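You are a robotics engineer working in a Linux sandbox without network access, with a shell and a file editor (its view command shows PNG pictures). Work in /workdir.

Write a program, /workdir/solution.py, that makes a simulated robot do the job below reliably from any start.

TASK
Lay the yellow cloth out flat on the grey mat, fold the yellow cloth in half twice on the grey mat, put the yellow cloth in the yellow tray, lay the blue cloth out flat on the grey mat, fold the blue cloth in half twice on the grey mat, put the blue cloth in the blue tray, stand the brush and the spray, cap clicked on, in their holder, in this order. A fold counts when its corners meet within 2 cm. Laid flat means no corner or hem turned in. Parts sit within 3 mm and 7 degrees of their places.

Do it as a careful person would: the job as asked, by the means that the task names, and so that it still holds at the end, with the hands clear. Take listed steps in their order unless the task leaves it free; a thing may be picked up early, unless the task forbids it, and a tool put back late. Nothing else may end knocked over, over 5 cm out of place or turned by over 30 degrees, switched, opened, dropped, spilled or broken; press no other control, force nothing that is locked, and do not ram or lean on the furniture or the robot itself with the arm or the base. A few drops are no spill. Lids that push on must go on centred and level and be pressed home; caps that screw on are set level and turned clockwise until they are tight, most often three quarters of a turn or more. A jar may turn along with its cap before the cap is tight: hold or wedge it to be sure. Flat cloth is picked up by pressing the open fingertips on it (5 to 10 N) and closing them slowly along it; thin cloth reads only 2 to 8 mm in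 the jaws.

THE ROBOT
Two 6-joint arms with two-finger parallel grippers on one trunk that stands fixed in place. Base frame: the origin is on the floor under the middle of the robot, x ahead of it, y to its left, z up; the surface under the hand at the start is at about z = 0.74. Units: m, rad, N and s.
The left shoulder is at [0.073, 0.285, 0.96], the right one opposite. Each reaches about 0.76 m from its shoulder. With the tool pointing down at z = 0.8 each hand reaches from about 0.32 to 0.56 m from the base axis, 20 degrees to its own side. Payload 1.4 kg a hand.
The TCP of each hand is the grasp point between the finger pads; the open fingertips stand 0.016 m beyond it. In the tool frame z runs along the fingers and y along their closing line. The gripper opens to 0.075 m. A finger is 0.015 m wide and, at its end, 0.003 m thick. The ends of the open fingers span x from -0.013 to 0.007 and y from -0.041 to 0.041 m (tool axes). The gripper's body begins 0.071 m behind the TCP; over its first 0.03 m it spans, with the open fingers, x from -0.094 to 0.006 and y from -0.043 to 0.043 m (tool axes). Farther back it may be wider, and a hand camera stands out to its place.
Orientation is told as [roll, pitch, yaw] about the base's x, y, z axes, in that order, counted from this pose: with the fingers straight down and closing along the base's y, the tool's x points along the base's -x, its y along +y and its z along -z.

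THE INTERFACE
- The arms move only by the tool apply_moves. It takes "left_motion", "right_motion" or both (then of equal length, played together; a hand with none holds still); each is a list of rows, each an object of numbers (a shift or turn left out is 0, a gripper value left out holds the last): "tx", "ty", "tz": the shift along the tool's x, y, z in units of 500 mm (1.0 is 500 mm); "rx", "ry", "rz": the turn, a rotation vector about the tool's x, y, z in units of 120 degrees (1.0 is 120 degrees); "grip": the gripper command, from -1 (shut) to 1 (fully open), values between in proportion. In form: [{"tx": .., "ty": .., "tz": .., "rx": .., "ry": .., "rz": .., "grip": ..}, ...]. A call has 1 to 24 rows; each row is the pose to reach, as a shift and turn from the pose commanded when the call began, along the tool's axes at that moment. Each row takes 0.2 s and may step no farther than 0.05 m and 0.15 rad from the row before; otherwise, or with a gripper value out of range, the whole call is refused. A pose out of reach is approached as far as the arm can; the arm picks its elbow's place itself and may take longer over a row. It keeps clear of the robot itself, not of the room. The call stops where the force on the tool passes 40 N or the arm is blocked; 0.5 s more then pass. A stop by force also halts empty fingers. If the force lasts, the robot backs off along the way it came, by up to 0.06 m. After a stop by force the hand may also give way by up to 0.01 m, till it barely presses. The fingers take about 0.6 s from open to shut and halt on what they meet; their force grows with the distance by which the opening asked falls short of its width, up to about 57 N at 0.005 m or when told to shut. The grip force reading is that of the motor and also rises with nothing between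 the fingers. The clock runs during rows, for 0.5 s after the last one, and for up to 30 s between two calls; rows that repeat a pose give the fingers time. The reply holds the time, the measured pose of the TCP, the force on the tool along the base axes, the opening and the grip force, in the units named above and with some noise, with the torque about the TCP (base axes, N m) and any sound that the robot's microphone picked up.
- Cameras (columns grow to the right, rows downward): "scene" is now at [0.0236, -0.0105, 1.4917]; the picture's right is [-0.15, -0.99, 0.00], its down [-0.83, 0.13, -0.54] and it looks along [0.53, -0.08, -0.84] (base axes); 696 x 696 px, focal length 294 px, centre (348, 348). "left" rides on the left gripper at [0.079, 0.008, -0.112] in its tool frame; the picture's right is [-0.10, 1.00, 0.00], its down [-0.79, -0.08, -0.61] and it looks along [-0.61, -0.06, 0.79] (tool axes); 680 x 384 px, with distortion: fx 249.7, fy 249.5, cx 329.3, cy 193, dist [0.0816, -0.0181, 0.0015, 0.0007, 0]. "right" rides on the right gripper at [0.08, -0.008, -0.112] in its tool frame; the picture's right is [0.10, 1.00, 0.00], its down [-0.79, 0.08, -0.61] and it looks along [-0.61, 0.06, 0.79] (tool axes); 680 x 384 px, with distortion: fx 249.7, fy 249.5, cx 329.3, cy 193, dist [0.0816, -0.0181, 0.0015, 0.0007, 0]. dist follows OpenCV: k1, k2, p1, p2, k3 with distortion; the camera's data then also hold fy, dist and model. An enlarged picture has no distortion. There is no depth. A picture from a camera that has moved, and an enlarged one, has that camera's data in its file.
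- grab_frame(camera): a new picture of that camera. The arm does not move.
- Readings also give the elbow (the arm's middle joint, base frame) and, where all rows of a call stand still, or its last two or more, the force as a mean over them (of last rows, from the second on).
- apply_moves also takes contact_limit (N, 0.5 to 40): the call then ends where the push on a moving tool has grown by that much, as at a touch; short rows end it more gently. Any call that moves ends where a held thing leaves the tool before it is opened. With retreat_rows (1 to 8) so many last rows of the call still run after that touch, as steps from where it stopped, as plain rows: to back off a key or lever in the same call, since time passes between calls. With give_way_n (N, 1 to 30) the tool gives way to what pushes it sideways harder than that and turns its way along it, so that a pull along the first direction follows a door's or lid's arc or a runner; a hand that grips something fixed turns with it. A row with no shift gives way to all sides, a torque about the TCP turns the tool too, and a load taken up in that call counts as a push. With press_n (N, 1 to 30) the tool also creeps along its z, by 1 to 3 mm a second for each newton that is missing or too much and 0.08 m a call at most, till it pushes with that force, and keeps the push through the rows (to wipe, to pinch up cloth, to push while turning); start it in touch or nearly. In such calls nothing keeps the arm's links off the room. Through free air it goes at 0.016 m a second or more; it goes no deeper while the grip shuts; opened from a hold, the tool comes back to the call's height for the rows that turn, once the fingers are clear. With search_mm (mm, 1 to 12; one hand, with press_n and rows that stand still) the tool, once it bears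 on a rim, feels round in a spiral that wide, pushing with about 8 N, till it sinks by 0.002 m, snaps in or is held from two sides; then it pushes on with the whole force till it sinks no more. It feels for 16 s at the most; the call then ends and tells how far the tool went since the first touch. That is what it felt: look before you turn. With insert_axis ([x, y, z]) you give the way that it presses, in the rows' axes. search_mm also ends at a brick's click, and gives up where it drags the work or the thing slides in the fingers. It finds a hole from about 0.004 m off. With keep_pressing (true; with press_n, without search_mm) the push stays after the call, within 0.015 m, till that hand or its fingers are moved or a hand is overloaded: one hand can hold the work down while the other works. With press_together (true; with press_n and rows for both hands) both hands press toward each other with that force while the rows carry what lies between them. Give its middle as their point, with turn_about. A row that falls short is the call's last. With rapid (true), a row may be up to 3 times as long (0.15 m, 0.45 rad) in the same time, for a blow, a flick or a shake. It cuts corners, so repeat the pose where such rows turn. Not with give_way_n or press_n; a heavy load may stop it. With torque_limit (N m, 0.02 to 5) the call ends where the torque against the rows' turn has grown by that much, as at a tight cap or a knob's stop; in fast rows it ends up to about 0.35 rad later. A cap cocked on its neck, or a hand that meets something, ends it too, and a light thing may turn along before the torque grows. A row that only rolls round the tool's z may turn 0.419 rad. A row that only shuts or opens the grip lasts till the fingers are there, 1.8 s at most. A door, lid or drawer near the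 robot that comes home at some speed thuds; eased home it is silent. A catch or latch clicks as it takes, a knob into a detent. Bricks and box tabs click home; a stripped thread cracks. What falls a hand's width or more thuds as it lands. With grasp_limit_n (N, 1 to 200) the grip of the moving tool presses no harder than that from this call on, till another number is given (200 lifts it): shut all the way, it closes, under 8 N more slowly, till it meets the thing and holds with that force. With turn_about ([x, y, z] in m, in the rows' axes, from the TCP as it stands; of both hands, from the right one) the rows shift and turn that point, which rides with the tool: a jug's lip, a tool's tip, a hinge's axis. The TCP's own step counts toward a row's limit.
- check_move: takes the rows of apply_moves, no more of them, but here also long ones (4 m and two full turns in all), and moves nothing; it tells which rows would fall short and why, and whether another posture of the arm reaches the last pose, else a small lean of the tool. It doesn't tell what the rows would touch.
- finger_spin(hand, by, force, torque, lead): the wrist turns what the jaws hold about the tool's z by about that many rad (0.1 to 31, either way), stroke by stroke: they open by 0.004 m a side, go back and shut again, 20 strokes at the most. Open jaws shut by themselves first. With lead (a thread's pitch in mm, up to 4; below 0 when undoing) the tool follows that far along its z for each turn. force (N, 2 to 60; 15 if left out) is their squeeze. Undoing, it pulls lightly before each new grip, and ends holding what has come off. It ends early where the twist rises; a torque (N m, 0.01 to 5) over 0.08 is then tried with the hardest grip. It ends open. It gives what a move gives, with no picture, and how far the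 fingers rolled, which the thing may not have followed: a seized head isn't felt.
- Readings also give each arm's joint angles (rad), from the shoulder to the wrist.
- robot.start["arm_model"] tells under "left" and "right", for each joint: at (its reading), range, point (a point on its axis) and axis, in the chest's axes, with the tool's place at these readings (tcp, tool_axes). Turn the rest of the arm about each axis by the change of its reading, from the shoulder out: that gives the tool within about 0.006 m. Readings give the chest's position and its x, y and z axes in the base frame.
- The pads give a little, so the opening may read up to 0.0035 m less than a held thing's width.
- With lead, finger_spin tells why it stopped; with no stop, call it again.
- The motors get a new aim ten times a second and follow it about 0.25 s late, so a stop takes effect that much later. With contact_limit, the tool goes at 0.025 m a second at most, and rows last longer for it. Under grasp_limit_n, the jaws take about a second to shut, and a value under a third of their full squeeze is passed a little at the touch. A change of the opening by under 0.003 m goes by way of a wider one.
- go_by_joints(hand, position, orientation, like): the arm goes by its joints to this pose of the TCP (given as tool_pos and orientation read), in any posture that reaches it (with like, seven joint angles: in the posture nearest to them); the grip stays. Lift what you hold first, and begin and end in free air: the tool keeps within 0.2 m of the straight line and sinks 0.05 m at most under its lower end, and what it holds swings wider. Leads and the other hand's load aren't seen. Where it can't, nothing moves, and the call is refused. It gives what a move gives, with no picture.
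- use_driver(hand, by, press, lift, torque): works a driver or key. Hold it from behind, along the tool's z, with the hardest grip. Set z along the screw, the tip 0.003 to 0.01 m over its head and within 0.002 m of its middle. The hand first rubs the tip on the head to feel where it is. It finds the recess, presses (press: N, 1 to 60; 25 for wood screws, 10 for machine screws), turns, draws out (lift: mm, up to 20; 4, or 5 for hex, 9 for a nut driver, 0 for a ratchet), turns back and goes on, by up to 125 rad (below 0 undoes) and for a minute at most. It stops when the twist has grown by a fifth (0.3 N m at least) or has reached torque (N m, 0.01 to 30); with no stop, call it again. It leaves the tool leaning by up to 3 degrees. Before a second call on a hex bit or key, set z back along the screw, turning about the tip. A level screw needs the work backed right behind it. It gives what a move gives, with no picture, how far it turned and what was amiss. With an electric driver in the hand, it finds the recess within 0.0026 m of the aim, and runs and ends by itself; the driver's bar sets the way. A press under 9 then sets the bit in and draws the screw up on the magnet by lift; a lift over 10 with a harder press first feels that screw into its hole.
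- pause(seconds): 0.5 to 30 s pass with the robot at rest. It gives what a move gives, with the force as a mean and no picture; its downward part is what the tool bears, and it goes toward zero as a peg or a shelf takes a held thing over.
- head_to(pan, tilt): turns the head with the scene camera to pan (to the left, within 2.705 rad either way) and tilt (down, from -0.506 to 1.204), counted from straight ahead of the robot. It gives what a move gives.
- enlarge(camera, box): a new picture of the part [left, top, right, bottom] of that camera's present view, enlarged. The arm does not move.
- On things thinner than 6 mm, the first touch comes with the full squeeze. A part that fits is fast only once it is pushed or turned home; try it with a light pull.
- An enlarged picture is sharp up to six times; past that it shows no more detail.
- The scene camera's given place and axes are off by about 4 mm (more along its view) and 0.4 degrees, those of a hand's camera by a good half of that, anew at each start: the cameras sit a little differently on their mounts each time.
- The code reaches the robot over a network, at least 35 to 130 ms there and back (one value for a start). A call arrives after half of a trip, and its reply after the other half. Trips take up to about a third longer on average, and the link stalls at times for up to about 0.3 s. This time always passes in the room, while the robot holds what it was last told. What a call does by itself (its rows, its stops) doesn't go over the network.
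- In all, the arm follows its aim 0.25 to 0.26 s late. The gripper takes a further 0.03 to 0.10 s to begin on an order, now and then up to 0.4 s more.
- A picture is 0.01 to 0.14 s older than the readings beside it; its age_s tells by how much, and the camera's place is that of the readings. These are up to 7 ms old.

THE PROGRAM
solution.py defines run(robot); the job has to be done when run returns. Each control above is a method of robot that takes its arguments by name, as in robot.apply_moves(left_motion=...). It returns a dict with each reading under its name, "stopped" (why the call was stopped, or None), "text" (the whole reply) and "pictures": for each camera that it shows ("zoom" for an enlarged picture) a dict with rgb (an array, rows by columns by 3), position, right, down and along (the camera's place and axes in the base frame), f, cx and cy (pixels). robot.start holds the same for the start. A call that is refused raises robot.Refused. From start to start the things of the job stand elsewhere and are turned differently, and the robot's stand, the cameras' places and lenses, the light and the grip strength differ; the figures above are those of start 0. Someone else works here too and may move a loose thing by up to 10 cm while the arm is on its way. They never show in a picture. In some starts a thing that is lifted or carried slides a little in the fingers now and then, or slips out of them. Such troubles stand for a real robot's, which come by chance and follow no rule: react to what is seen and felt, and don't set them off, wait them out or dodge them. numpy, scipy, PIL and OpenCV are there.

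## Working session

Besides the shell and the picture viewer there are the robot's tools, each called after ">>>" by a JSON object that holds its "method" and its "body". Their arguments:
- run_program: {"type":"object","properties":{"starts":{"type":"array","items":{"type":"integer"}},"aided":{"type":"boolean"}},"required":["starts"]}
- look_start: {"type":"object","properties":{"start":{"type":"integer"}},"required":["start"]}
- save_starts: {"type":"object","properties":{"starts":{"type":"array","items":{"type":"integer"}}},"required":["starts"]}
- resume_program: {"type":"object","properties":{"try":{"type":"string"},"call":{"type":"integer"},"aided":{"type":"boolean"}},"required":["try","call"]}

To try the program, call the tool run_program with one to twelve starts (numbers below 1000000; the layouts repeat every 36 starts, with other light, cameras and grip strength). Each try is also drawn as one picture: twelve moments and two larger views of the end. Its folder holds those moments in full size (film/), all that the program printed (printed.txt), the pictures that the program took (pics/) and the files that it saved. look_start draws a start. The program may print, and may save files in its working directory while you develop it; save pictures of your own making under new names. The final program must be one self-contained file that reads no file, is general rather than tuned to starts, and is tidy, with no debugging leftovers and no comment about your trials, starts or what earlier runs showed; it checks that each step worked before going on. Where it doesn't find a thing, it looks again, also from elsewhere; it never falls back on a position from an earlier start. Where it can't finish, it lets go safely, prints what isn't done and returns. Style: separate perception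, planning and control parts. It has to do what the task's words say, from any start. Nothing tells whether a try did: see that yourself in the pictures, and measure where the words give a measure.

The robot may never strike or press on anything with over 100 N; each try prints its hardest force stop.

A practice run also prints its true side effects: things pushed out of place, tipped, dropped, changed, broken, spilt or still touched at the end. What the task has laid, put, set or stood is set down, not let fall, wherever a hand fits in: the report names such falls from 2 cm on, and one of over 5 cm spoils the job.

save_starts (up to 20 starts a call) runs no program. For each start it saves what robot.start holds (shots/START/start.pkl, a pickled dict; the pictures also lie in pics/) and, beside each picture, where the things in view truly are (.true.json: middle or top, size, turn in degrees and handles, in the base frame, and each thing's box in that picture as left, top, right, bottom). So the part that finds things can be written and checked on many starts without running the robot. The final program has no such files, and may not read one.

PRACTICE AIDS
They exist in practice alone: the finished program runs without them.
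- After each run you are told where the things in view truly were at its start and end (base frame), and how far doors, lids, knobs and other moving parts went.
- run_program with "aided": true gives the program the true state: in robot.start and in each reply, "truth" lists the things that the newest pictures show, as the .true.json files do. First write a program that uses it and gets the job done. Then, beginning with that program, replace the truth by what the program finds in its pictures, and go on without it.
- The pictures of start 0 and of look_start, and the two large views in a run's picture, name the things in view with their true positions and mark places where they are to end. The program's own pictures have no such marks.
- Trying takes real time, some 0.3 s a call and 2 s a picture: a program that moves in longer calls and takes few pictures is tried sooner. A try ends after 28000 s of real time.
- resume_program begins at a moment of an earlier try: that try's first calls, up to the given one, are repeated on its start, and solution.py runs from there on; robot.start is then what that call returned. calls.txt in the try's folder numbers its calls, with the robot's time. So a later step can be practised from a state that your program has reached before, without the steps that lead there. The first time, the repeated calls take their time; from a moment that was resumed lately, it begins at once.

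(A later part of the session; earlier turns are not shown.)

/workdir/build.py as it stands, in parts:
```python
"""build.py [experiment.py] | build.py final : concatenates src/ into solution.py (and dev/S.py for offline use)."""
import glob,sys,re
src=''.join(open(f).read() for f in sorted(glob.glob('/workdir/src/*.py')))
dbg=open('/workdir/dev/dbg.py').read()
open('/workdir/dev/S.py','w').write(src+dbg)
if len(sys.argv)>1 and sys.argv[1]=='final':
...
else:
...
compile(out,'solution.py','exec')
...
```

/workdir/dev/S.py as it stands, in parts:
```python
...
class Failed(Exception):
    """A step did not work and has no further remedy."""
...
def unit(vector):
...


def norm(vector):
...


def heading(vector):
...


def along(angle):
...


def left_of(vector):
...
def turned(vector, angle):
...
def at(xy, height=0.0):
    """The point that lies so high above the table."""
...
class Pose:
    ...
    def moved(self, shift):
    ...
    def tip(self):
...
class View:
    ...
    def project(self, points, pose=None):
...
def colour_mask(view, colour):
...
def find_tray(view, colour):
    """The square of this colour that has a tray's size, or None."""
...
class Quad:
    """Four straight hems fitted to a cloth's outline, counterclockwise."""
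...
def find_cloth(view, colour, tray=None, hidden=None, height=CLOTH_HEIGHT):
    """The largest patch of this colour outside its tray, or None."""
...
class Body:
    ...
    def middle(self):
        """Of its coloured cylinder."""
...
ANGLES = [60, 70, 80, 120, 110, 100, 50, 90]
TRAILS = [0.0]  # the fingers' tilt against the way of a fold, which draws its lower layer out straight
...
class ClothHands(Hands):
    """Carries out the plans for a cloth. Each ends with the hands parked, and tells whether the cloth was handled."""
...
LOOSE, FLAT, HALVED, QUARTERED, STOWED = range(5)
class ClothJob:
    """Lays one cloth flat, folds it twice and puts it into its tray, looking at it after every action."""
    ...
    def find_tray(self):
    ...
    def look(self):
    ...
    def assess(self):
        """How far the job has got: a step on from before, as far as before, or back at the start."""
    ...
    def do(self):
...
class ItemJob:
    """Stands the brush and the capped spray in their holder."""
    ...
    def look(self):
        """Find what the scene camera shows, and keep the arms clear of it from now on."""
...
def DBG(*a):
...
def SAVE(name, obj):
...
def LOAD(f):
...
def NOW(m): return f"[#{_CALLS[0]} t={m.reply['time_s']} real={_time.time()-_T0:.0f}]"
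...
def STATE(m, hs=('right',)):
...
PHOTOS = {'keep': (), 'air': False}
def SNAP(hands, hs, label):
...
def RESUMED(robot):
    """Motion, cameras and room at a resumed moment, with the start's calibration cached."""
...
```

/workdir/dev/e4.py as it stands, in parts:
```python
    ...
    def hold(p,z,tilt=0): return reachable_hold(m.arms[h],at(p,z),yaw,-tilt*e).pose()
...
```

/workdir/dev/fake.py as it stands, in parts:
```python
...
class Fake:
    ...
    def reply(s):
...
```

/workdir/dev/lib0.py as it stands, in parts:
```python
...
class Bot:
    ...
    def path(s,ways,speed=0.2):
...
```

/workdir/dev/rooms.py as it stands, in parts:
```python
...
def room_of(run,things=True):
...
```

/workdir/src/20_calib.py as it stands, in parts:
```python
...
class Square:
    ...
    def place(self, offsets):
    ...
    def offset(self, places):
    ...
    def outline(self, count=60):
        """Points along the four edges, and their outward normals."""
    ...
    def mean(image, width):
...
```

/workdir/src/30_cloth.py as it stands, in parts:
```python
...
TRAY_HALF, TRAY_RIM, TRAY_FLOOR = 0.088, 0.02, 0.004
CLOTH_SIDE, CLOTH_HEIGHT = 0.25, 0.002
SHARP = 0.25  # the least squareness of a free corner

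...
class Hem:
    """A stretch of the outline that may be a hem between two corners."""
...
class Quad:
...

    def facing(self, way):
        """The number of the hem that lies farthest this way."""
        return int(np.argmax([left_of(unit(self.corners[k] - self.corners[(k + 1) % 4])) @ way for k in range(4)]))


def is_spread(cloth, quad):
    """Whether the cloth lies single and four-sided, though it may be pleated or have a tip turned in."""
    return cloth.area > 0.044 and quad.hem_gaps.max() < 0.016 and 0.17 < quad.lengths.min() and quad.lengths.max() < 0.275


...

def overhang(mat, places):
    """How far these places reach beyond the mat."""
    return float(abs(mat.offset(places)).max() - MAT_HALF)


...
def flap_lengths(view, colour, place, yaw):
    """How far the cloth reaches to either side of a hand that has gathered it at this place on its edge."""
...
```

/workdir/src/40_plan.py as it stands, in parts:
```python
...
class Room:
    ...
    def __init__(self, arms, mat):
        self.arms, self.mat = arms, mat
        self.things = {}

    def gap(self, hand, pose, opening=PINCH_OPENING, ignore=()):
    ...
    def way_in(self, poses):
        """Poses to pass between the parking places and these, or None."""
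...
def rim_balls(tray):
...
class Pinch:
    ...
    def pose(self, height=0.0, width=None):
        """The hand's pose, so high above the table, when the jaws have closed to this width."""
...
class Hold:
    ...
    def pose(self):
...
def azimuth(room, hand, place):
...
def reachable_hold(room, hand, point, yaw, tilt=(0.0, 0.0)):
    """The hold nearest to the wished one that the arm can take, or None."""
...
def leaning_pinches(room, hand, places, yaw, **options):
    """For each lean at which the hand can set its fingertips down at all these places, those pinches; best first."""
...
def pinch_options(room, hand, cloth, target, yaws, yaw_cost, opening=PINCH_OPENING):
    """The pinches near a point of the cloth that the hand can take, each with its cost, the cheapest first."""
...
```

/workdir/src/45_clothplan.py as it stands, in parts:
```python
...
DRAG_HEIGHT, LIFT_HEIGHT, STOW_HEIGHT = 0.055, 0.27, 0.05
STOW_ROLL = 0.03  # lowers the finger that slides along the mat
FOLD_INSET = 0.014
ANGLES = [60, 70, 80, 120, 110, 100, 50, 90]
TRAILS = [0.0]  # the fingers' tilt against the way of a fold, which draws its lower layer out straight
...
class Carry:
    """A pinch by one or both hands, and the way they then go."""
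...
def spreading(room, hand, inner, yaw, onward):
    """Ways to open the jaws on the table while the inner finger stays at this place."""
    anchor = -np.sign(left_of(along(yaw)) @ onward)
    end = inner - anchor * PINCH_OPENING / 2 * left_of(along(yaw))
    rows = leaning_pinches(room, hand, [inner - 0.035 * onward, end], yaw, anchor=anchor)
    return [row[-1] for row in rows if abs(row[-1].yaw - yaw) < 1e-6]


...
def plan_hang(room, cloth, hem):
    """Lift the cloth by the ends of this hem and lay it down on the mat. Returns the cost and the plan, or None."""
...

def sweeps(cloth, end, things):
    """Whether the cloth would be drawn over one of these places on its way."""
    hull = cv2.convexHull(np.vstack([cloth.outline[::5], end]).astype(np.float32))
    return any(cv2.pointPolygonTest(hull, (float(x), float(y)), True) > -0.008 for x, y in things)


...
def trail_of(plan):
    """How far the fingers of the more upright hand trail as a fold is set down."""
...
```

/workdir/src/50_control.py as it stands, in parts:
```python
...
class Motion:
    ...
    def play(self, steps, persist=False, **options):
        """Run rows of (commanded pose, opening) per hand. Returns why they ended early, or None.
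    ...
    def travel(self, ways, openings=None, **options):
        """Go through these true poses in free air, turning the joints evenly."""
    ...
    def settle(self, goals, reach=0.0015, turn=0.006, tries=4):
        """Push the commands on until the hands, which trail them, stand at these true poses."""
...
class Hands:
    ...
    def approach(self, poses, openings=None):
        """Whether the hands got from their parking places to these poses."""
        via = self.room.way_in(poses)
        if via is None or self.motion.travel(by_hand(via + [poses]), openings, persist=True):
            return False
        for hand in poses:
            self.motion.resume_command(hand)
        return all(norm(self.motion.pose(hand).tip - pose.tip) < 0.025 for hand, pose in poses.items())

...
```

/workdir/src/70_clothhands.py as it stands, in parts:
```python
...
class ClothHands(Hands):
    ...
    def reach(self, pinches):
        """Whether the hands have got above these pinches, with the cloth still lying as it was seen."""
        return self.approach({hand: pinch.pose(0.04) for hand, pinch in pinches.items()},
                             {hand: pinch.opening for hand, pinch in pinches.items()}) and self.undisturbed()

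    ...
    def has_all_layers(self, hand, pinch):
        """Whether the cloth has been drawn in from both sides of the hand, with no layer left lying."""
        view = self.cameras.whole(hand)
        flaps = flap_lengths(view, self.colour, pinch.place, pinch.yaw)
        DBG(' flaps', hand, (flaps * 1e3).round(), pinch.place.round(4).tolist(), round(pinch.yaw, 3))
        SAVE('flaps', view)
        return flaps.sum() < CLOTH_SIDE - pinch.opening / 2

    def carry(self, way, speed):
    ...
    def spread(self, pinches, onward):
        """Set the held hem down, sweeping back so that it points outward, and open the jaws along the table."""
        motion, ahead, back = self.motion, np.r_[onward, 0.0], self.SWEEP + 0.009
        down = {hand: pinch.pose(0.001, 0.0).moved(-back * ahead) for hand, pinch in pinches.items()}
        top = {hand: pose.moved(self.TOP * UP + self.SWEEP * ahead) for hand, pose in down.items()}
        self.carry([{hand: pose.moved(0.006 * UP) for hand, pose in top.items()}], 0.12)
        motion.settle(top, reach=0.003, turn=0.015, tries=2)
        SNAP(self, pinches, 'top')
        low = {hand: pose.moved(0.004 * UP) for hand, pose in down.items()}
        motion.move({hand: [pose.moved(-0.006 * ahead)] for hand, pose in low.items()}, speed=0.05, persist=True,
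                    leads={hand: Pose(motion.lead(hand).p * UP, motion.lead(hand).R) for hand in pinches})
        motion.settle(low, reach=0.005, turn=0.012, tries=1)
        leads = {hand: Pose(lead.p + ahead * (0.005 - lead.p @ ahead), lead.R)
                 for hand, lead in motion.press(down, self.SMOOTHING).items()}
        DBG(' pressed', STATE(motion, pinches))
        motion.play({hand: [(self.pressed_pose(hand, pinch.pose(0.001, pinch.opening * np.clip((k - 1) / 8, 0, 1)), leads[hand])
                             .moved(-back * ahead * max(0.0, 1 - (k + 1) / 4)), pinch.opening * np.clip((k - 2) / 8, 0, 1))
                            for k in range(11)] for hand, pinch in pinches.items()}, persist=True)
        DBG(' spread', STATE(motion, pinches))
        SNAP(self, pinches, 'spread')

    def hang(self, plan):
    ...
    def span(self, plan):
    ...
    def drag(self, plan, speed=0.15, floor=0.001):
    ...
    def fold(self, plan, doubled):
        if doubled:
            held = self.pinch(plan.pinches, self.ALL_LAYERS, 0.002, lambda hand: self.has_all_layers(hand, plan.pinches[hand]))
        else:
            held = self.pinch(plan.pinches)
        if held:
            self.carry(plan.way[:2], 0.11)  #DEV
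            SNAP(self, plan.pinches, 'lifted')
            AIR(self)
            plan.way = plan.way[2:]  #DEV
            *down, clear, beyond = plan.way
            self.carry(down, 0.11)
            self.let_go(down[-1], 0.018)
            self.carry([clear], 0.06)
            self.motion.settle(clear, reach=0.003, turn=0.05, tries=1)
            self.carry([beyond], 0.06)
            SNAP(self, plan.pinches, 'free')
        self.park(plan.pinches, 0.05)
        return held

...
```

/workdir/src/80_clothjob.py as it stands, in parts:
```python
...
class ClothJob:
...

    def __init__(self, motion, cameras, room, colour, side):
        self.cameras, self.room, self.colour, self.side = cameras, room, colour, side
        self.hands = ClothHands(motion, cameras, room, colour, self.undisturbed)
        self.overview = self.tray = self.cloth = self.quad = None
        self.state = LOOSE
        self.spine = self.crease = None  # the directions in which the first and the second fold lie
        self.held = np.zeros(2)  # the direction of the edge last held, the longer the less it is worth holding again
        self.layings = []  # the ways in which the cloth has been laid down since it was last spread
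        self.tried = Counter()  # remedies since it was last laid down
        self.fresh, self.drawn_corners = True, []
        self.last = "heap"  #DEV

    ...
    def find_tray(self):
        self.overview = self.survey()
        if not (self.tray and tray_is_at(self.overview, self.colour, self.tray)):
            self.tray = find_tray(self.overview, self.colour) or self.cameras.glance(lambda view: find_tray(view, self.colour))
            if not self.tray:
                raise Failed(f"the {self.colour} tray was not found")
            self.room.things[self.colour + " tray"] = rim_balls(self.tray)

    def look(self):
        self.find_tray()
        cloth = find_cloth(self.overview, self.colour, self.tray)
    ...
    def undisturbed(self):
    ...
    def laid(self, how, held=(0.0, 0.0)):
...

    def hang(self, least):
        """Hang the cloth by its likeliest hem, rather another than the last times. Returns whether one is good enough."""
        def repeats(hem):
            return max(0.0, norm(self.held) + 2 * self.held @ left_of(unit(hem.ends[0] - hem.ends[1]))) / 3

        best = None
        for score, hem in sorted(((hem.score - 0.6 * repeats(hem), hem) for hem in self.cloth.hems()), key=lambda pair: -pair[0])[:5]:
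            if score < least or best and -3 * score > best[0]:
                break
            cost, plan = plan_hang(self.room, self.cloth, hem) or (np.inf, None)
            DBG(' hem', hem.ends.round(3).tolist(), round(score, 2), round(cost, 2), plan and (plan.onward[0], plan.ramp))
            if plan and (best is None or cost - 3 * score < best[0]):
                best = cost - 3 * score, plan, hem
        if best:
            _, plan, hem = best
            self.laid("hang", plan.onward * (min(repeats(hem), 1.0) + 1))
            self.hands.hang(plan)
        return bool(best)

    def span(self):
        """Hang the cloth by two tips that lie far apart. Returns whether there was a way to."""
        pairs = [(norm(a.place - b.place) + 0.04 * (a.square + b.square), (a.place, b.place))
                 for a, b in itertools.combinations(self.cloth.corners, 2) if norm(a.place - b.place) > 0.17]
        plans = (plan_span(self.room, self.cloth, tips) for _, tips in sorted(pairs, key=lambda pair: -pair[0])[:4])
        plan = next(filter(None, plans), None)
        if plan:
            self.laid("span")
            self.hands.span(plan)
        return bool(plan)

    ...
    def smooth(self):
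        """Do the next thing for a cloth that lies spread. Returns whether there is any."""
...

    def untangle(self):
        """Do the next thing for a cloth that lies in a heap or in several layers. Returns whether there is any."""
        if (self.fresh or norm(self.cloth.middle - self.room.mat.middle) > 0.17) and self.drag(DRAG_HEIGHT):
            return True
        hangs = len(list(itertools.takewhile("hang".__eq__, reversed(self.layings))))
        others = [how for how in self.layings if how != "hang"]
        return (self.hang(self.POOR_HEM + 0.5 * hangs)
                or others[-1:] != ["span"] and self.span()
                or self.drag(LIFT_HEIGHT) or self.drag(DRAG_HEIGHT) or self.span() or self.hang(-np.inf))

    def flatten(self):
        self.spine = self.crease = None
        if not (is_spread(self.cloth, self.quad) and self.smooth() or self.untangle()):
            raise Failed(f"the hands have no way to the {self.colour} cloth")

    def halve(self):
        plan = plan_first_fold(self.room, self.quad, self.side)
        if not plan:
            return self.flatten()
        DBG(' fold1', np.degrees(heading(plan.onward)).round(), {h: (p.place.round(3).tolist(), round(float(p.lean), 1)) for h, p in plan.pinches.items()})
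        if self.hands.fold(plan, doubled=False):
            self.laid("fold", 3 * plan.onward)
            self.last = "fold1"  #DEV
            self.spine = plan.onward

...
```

```bash
cd /workdir && python3 - <<'EOF'
def sub(f, a, b, n=1):
    s = open(f).read(); assert s.count(a) >= 1, (f, a); open(f, 'w').write(s.replace(a, b) if n == 0 else s.replace(a, b, n))
f = 'src/30_cloth.py'
sub(f, '''    def facing(self, way):''', '''    def hem(self, k, cloth):
        """This side as a hem, between the cloth's nearest points to its corners."""
        corners = np.roll(self.corners, -k, 0)[:2]
        way = unit(corners[1] - corners[0])
        ends = cloth.outline[np.linalg.norm(cloth.outline[:, None] - corners, axis=-1).argmin(0)]
        flaw = self.corner_gaps[k] + self.corner_gaps[(k + 1) % 4] + self.hem_gaps[k]
        return Hem(ends, np.array([way, -way]), min(CLOTH_SIDE, self.lengths[k]), -12 * flaw + 8 * min(0.0, self.lengths[k] - CLOTH_SIDE))

    def facing(self, way):''')
sub(f, "return cloth.area > 0.044 and quad.hem_gaps.max() < 0.016 and 0.17 < quad.lengths.min() and quad.lengths.max() < 0.275",
       "return cloth.area > SPREAD_AREA and quad.hem_gaps.max() < 0.022 and 0.17 < quad.lengths.min() and quad.lengths.max() < 0.29")
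sub(f, "SHARP = 0.25", "SPREAD_AREA = 0.044\nSHARP = 0.25")
sub(f, '''def overhang(mat, places):''', '''def contact(cloth, tray):
    """The middle of where the cloth lies against the tray's rim or over it; None if it does not."""
    touching = abs(tray.offset(cloth.outline)).max(1) < TRAY_HALF + 0.012
    return cloth.outline[touching].mean(0) if touching.sum() > 8 else None


def overhang(mat, places):''')
f = 'src/45_clothplan.py'
sub(f, "rows = leaning_pinches(room, hand, [inner - 0.035 * onward, end], yaw, anchor=anchor)", "rows = leaning_pinches(room, hand, [inner - 0.035 * onward, end], yaw, anchor=anchor, roll=anchor * SPREAD_ROLL)")
sub(f, "STOW_ROLL = 0.03  # lowers the finger that slides along the mat", "STOW_ROLL = 0.03  # lowers the finger that slides along the mat\nSPREAD_ROLL = 0.1\nUNHOOK = (0.09, 0.06)")
sub(f, '''def sweeps(cloth, end, things):''', '''def plan_unhook(room, cloth, tray):
    """Lift the cloth straight up beside a tray that it lies on, and set it down nearer to the mat; or None."""
    hand, rim = "left" if tray.middle[1] > room.mat.middle[1] else "right", contact(cloth, tray)
    away = unit(turned(np.sign(tray.offset(rim)) * (abs(tray.offset(rim)) > 0.9 * abs(tray.offset(rim)).max()), tray.yaw))
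    onward, bearing = unit(0.5 * away + unit(room.mat.place([-0.06, 0.0]) - rim)), azimuth(room, hand, rim)
    height, length = UNHOOK
    options = pinch_options(room, hand, cloth, rim + 0.025 * away, bearing + np.arange(-1.6, 1.7, 0.4), lambda yaw: 0.2 * abs(yaw - bearing))
    for _, pinch in options[:8]:
        route = [(pinch.place, height), (pinch.place + (length - 0.02) * onward, height), (pinch.place + length * onward, 0.02)]
        holds = [reachable_hold(room, hand, at(place, z), pinch.yaw) for place, z in route]
        if all(holds) and all(room.way_in({hand: pose}) is not None for pose in (pinch.pose(0.04), holds[-1].pose())):
            return Carry({hand: pinch}, [{hand: hold.pose()} for hold in holds], onward)
    return None


def sweeps(cloth, end, things):''')
f = 'src/70_clothhands.py'
sub(f, '''        DBG(' spread', STATE(motion, pinches))
''', '''        DBG(' spread', STATE(motion, pinches), [round(1e3 * (p.pose(0.001).tip - motion.pose(h).tip) @ ahead) for h, p in pinches.items()])
        for _ in range(2):
            short = {hand: (pinch.pose(0.001).tip - motion.pose(hand).tip) @ ahead for hand, pinch in pinches.items()}
            if max(short.values()) > 0.004:
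                motion.play({hand: [(motion.command[hand].moved(share * (miss + 0.003) * ahead), motion.opening[hand]) for share in (0.5, 1.0)]
                             for hand, miss in short.items() if miss > 0.003}, persist=True)
                DBG(' extended', [round(1e3 * (p.pose(0.001).tip - motion.pose(h).tip) @ ahead) for h, p in pinches.items()])
''')
sub(f, '''        motion.settle(top, reach=0.003, turn=0.015, tries=2)
        SNAP(self, pinches, 'top')''', '''        motion.settle(top, reach=0.003, turn=0.015, tries=2)
        SNAP(self, pinches, 'top')''')
sub(f, '''        DBG(' pressed', STATE(motion, pinches))
''', '''        DBG(' pressed', STATE(motion, pinches))
        SNAP(self, pinches, 'pressed')
''')
sub(f, '''        return self.approach({hand: pinch.pose(0.04) for hand, pinch in pinches.items()},
                             {hand: pinch.opening for hand, pinch in pinches.items()}) and self.undisturbed()''', '''        return self.approach({hand: pinch.pose(0.04) for hand, pinch in pinches.items()},
                             {hand: pinch.opening for hand, pinch in pinches.items()}) and self.undisturbed()''')
sub(f, '''        flaps = flap_lengths(view, self.colour, pinch.place, pinch.yaw)
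        DBG(' flaps', hand, (flaps * 1e3).round(), pinch.place.round(4).tolist(), round(pinch.yaw, 3))
        SAVE('flaps', view)
        return flaps.sum() < CLOTH_SIDE - pinch.opening / 2''', '''        flaps = flap_lengths(view, self.colour, self.motion.pose(hand).tip[:2], pinch.yaw)
        DBG(' flaps', hand, (flaps * 1e3).round(), self.motion.pose(hand).tip[:2].round(4).tolist(), round(pinch.yaw, 3))
        SAVE('flaps', view)
        return flaps.sum() < CLOTH_SIDE - 0.016 and np.ptp(flaps) < 0.017''')
sub(f, '''        if doubled:
            held = self.pinch(plan.pinches, self.ALL_LAYERS, 0.002, lambda hand: self.has_all_layers(hand, plan.pinches[hand]))
        else:
            held = self.pinch(plan.pinches)
''', '''        force, floor = (self.ALL_LAYERS, 0.002) if doubled else (self.TOP_LAYER, 0.001)
        held = self.pinch(plan.pinches, force, floor, lambda hand: self.has_all_layers(hand, plan.pinches[hand]))
''')
sub(f, '''            *down, clear, beyond = plan.way
            self.carry(down, 0.11)
''', '''            *down, clear, beyond = plan.way
            self.carry(down[:-2], 0.11); SNAP(self, plan.pinches, 'low'); down = down[-2:]  #DEV
            self.carry(down[:1], 0.11); SNAP(self, plan.pinches, 'dragged'); down = down[-1:]  #DEV
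            self.carry(down, 0.11)
''')
f = 'src/50_control.py'
sub(f, '''        return all(norm(self.motion.pose(hand).tip - pose.tip) < 0.025 for hand, pose in poses.items())''', '''        if any(norm(self.motion.pose(hand).tip - pose.tip) > 0.02 for hand, pose in poses.items()): DBG(' APPROACH off', [((self.motion.pose(hand).tip - pose.tip) * 1e3).round() for hand, pose in poses.items()])  #DEV
        return all(norm(self.motion.pose(hand).tip - pose.tip) < 0.035 for hand, pose in poses.items())''')
sub(f, '''        if via is None or self.motion.travel(''', '''        if via is None: DBG(' APPROACH no way')  #DEV
        if via is None or self.motion.travel(''')
f = 'src/80_clothjob.py'
s = open(f).read()
a, b = s.index('    def hang(self, least):'), s.index('    def span(self):')
s = s[:a] + '''    def hang(self, least, hems=None):
        """Hang the cloth by its likeliest hem, rather another than the last times. Returns whether one is good enough."""
        def repeats(hem):
            return max(0.0, norm(self.held) + 2 * self.held @ left_of(unit(hem.ends[0] - hem.ends[1]))) / 3

        best = None
        hems = hems or self.cloth.hems() + [self.quad.hem(k, self.cloth) for k in range(4) if self.cloth.area > SPREAD_AREA]
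        for score, hem in sorted(((hem.score - 0.6 * repeats(hem), hem) for hem in hems), key=lambda pair: -pair[0])[:6]:
            if score < least or best and -3 * score > best[0]:
                break
            cost, plan = plan_hang(self.room, self.cloth, hem) or (np.inf, None)
            DBG(' hem', hem.ends.round(3).tolist(), round(score, 2), round(cost, 2), plan and (plan.onward[0], plan.ramp))
            if plan and (best is None or cost - 3 * score < best[0]):
                best = cost - 3 * score, plan, hem
        if best:
            _, plan, hem = best
            if self.hands.hang(plan):
                self.laid("hang", plan.onward * (min(repeats(hem), 1.0) + 1))
            else:
                self.held = 2 * left_of(unit(hem.ends[0] - hem.ends[1]))
        return bool(best)

    def unhook(self):
        """Lift the cloth off a tray that it lies on, so that it does not tow that along. Returns whether it had to."""
        trays = [tray for tray in self.trays.values() if contact(self.cloth, tray) is not None]
        plan = trays and self.layings[-2:] != ["unhook"] * 2 and plan_unhook(self.room, self.cloth, trays[0])
        if plan:
            self.layings.append("unhook")
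            self.last = "unhook"  #DEV
            DBG(' unhook', [p.place.round(3) for p in plan.pinches.values()], plan.onward.round(2))
            self.hands.drag(plan, 0.1)
        return bool(plan)

''' + s[b:]
a, b = s.index('    def untangle(self):'), s.index('    def halve(self):')
s = s[:a] + '''    def untangle(self):
        """Do the next thing for a cloth that lies in a heap or in several layers. Returns whether there is any."""
        wide = self.cloth.area > SPREAD_AREA
        if not wide and (self.unhook() or (self.fresh or norm(self.cloth.middle - self.room.mat.middle) > 0.17) and self.drag(DRAG_HEIGHT)):
            return True
        hangs = len(list(itertools.takewhile("hang".__eq__, reversed(self.layings))))
        others = [how for how in self.layings if how != "hang"]
        return (self.hang(self.POOR_HEM + 0.5 * hangs - 2.0 * wide - 0.4 * (self.layings[-1:] == ["span"]))
                or others[-1:] != ["span"] and self.span()
                or self.drag(LIFT_HEIGHT) or self.drag(DRAG_HEIGHT) or self.span() or self.hang(-np.inf))

    def unfold(self):
        """Open a first fold that has gone wrong by its upper hem. Returns whether there is one."""
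        return (self.layings[-1:] == ["fold"] and self.crease is None and self.spine is not None
                and self.hang(-np.inf, [self.quad.hem(self.quad.facing(-self.spine), self.cloth)]))

    def flatten(self):
        if not (self.unfold() or is_spread(self.cloth, self.quad) and self.smooth() or self.untangle()):
            raise Failed(f"the hands have no way to the {self.colour} cloth")
        self.spine = self.crease = None

''' + s[b:]
s = s.replace('''    def __init__(self, motion, cameras, room, colour, side):
        self.cameras, self.room, self.colour, self.side = cameras, room, colour, side''', '''    def __init__(self, motion, cameras, room, colour, side):
        self.cameras, self.room, self.colour, self.side, self.trays = cameras, room, colour, side, room.trays''')
s = s.replace('''            self.room.things[self.colour + " tray"] = rim_balls(self.tray)
''', '''            self.room.things[self.colour + " tray"] = rim_balls(self.tray)
            self.trays[self.colour] = self.tray
            DBG(' TRAY', self.colour, self.room.mat.offset(self.tray.middle).round(3), np.degrees(self.tray.yaw).round())
''')
s = s.replace("DBG(' fold1', np.degrees(heading(plan.onward)).round(),", "DBG(' fold1', np.degrees(heading(plan.onward)).round(), trail_of(plan),")
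open(f, 'w').write(s)
sub('src/40_plan.py', "        self.things = {}\n", "        self.things, self.trays = {}, {}\n")
EOF
grep -n "class Square" -A16 src/20_calib.py; python3 build.py dev/e18.py; ls runs | tail -14; ls runs/033_start10 | head -20
```

```text
10:class Square:
11-    """The mat or a tray."""
12-    middle: np.ndarray
13-    yaw: float
14-
15-    def place(self, offsets):
16-        return self.middle + turned(offsets, self.yaw)
17-
18-    def offset(self, places):
19-        return turned(np.asarray(places, float) - self.middle, -self.yaw)
20-
21-    def outline(self, count=60):
22-        """Points along the four edges, and their outward normals."""
23-        corners = self.place(SQUARE * MAT_HALF)
24-        points, normals = [], []
25-        for a, b in zip(corners, np.roll(corners, -1, 0)):
26-            points += [at(a + share * (b - a)) for share in np.linspace(0.02, 0.98, count)]
031_start0
032_start0
033_start0
033_start1
033_start10
033_start12
033_start15
033_start2
033_start24
033_start4
033_start5
033_start6
033_start7
033_start9
cal.pk
calls.txt
d001_items.pk
d002_heap.pk
d003_heap.jpg
d004_drag.pk
d005_drag.jpg
d006_drag.pk
d007_drag.jpg
d008_hang.pk
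d009_hang.jpg
d010_snap_raised.jpg
d011_snap_reopened.jpg
d012_corner_lift.pk
d013_corner_lift.jpg
d014_hang.pk
d015_hang.jpg
d016_stretch.pk
d017_stretch.jpg
d018_snap_raised.jpg
```

```bash
cd /workdir && cat > dev/t_unhook.py <<'EOF'
import sys; sys.path.insert(0,'/workdir/dev')
from rooms import *
import os; os.chdir('/tmp'); ims=[]
for run in sys.argv[1:]:
    room=room_of(run); f=sorted(glob.glob(f'/workdir/runs/{run}/d*_heap.pk'))[0]; v=LOAD(f)
    col='yellow' if colour_mask(v,'yellow').sum()>colour_mask(v,'blue').sum() else 'blue'
    tray=room.trays[col]; cl=find_cloth(v,col,tray); c=contact(cl,tray); p=c is not None and plan_unhook(room,cl,tray)
    print(run,col,c,p and (p.pinches,p.onward))
    im=v.rgb.copy(); P=lambda x: tuple(np.round(v.project(at(x,0.01))).astype(int).tolist())
    if p:
        (h,pi),=p.pinches.items(); d=left_of(along(pi.yaw))*0.025
        cv2.line(im,P(pi.place-d),P(pi.place+d),(255,0,255),3); cv2.arrowedLine(im,P(pi.place),P(p.way[-1][h].tip[:2]),(0,255,0),2); cv2.circle(im,P(c),5,(255,0,0),2)
    ims.append(cv2.resize(im,(400,400)))
cv2.imwrite('/tmp/a.png',np.hstack(ims)[...,::-1])
EOF
python3 dev/t_unhook.py 033_start10 033_start15 033_start1 033_start0
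```

```text
033_start10 blue [ 0.4778 -0.1603] ({'right': Pinch(place=array([ 0.4528, -0.1603]), yaw=np.float64(-0.077263125444411), lean=np.float64(0.09999999999999987), opening=0.05, anchor=0.0, roll=0.0)}, array([-0.6518,  0.7584]))
033_start15 blue [ 0.5296 -0.1631] ({'right': Pinch(place=array([ 0.5046, -0.1631]), yaw=np.float64(0.2836163965157838), lean=np.float64(0.09999999999999987), opening=0.05, anchor=0.0, roll=0.0)}, array([-0.6519,  0.7583]))
033_start1 blue None False
033_start0 yellow None False
```

View /tmp/a.png

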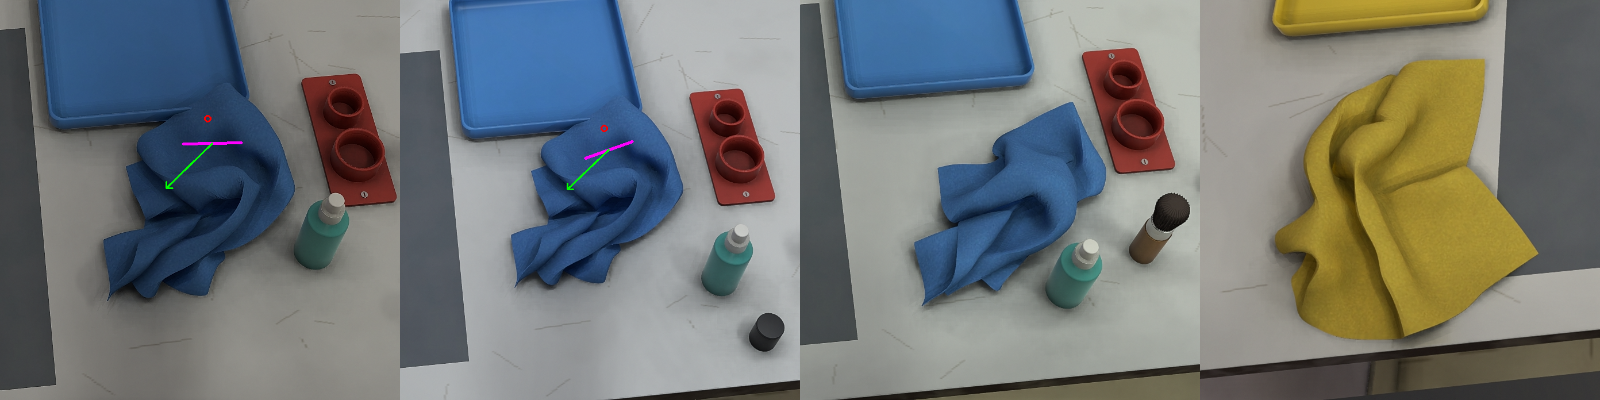

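```bash
cd /workdir && cat > dev/e19.py <<'EOF'
LIMIT = 400
# colour, unhook, spread roll, small sweep, fold variant
LANES = {10: ('blue', (0.09, 0.06), 0.1, 0, 'A'), 15: ('blue', (0.14, 0.16), 0.0, 0, 'A'), 3: ('blue', (0.09, 0.06), 0.1, 1, 'C'), 19: ('blue', (0.14, 0.16), 0.1, 0, 'C'),
         25: ('blue', (0.06, 0.05), 0.0, 1, 'A'), 7: ('blue', (0.09, 0.06), 0.1, 1, 'C'),
         0: ('yellow', (0.09, 0.06), 0.1, 0, 'B'), 2: ('yellow', (0.09, 0.06), 0.1, 0, 'A'), 5: ('yellow', (0.09, 0.06), 0.0, 0, 'A'), 6: ('yellow', (0.09, 0.06), 0.1, 1, 'C'),
         9: ('yellow', (0.09, 0.06), 0.0, 0, 'C'), 12: ('yellow', (0.09, 0.06), 0.0, 1, 'B')}
_START = [0]
def DEV_HOOK(job):
    t = job.hands.motion.reply['time_s'] - _START[0]
    if job.state == LOOSE and t > LIMIT - 110 and job.cloth.area > 0.058 and job.last[:4] != 'fold': job.state = FLAT; DBG('FORCED flat')
    if job.state == LOOSE and job.last == 'fold1' and t > LIMIT - 150 and job.cloth.area < 0.036 and job.quad.hem_gaps.max() < 0.012: job.state = HALVED; DBG('FORCED halved')
    if job.state == LOOSE and job.last == 'fold2' and job.crease is not None and t > LIMIT - 150: job.state = QUARTERED; DBG('FORCED quartered')
    if t > LIMIT - 40 * (job.state == LOOSE): raise Failed('time')
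    PHOTOS['keep'] = {LOOSE: ('top', 'pressed', 'spread'), FLAT: ('lifted', 'low', 'dragged', 'down', 'free'), HALVED: ('lifted', 'low', 'dragged', 'down', 'free'), QUARTERED: ('closed', 'down')}[job.state]; PHOTOS['air'] = False
def run(robot):
    global UNHOOK, SPREAD_ROLL, TRAILS, ANGLES
    try:
        no = int(_os.getcwd().split('start')[-1].split('_')[0]); col, UNHOOK, SPREAD_ROLL, small, fv = LANES[no]
        if small: ClothHands.SWEEP, ClothHands.TOP = 0.005, 0.014
        if fv != 'A': TRAILS = [0.6, 0.0]
        if fv == 'C': ANGLES = [110, 100, 120, 60, 70, 80]
        m, c, room = RESUMED(robot); DBG(LANES[no]); _START[0] = m.reply['time_s'] - 40
        jobs = {cc: ClothJob(m, c, room, cc, s) for cc, s in (('yellow', 1), ('blue', -1))}
        for j in jobs.values(): j.find_tray()
        ItemJob(m, c, room).look()
        jobs[col].do(); DBG('DONE', NOW(m))
        if m.reply['time_s'] < LIMIT - 80: jobs['blue' if col == 'yellow' else 'yellow'].do(); DBG('DONE', NOW(m))
    except Failed as e: DBG('FAILED', e)
    except Exception:
        import traceback; DBG(traceback.format_exc())
EOF
python3 build.py dev/e19.py && python3 - <<'EOF'
import sys; sys.path.insert(0,'/workdir/dev')
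from rooms import *
import S, os, time; os.chdir('/tmp')
# dry test of the planning paths with a fake hand
class FH:
    def __getattr__(s,n): return lambda *a,**k: (print('  do',n),True)[1]
for run,name in (('033_start10','d009_hang'),('033_start9','d008_fold1'),('033_start10','d002_heap'),('033_start10','d006_drag'),('033_start9','d006_*')):
    room=room_of(run); f=glob.glob(f'/workdir/runs/{run}/{name}.pk') or glob.glob(f'/workdir/runs/{run}/d{int(name[1:4])-1:03d}*.pk'); v=LOAD(f[0])
    col='yellow' if colour_mask(v,'yellow').sum()>colour_mask(v,'blue').sum() else 'blue'
    j=ClothJob(None,None,room,col,1 if col=='yellow' else -1); j.hands=FH(); j.tray=room.trays[col]; j.cloth=find_cloth(v,col,j.tray); j.quad=Quad(j.cloth)
    if 'fold1' in name: j.layings=['fold']; j.spine=along(1.0)
    t=time.time(); print(run,f[0][-20:],round(j.cloth.area,4),j.assess()); j.flatten(); print(round(time.time()-t,1))
    if j.cloth.area>0.06: j.halve()
EOF
tail -5 /tmp/log.txt
```

```text
033_start10 start10/d008_hang.pk 0.0633 0
  do lift
0.2
  do fold
 fold1 -70.0 [-0.26, -0.0] {'left': ([0.42, 0.269], 0.2), 'right': ([0.418, 0.043], 0.2)}
Traceback (most recent call last):
  File "<stdin>", line 8, in <module>
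IndexError: list index out of range
```

```bash
cd /workdir && python3 - <<'EOF'
import sys; sys.path.insert(0,'/workdir/dev')
from rooms import *
import S, os, time; os.chdir('/tmp')
class FH:
    def __getattr__(s,n): return lambda *a,**k: (print('  do',n),True)[1]
for run,name in (('033_start9','fold1'),('033_start10','heap'),('033_start10','drag'),('033_start5','span'),('033_start6','hang')):
    room=room_of(run); f=sorted(glob.glob(f'/workdir/runs/{run}/d*_{name}.pk')); v=LOAD(f[0])
    col='yellow' if colour_mask(v,'yellow').sum()>colour_mask(v,'blue').sum() else 'blue'
    j=ClothJob(None,None,room,col,1 if col=='yellow' else -1); j.hands=FH(); j.tray=room.trays[col]; j.cloth=find_cloth(v,col,j.tray); j.quad=Quad(j.cloth)
    if 'fold1' in name: j.layings=['fold']; j.spine=along(1.0)
    j.fresh=name=='heap'
    t=time.time(); print(run,f[0][-20:],round(j.cloth.area,4),j.assess()); j.flatten(); print(round(time.time()-t,1))
EOF
tail -12 /tmp/log.txt
```

```text
033_start9 start9/d032_fold1.pk 0.0334 0
  do hang
0.6
033_start10 start10/d002_heap.pk 0.0178 0
  do drag
0.3
033_start10 start10/d004_drag.pk 0.0387 0
  do drag
0.4
033_start5 _start5/d024_span.pk 0.0299 0
  do drag
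0.3
033_start6 _start6/d006_hang.pk 0.0619 0
  do hang
1.3
 fold1 -70.0 [-0.26, -0.0] {'left': ([0.42, 0.269], 0.2), 'right': ([0.418, 0.043], 0.2)}
 hem [[0.329, 0.01], [0.559, -0.101]] -0.13 2.62 (np.float64(-1.0), 1.0)
 unhook [array([ 0.453, -0.16 ])] [-0.65  0.76]
 drag 0.27 left [0.471 0.275] [0.431 0.041 0.752] 6
 unhook [array([ 0.428, -0.143])] [-0.59  0.81]
 hem [[0.444, -0.123], [0.697, -0.139]] 1.54 inf None
 hem [[0.476, 0.123], [0.444, -0.123]] 1.13 0.08 (np.float64(-1.0), 1.0)
```

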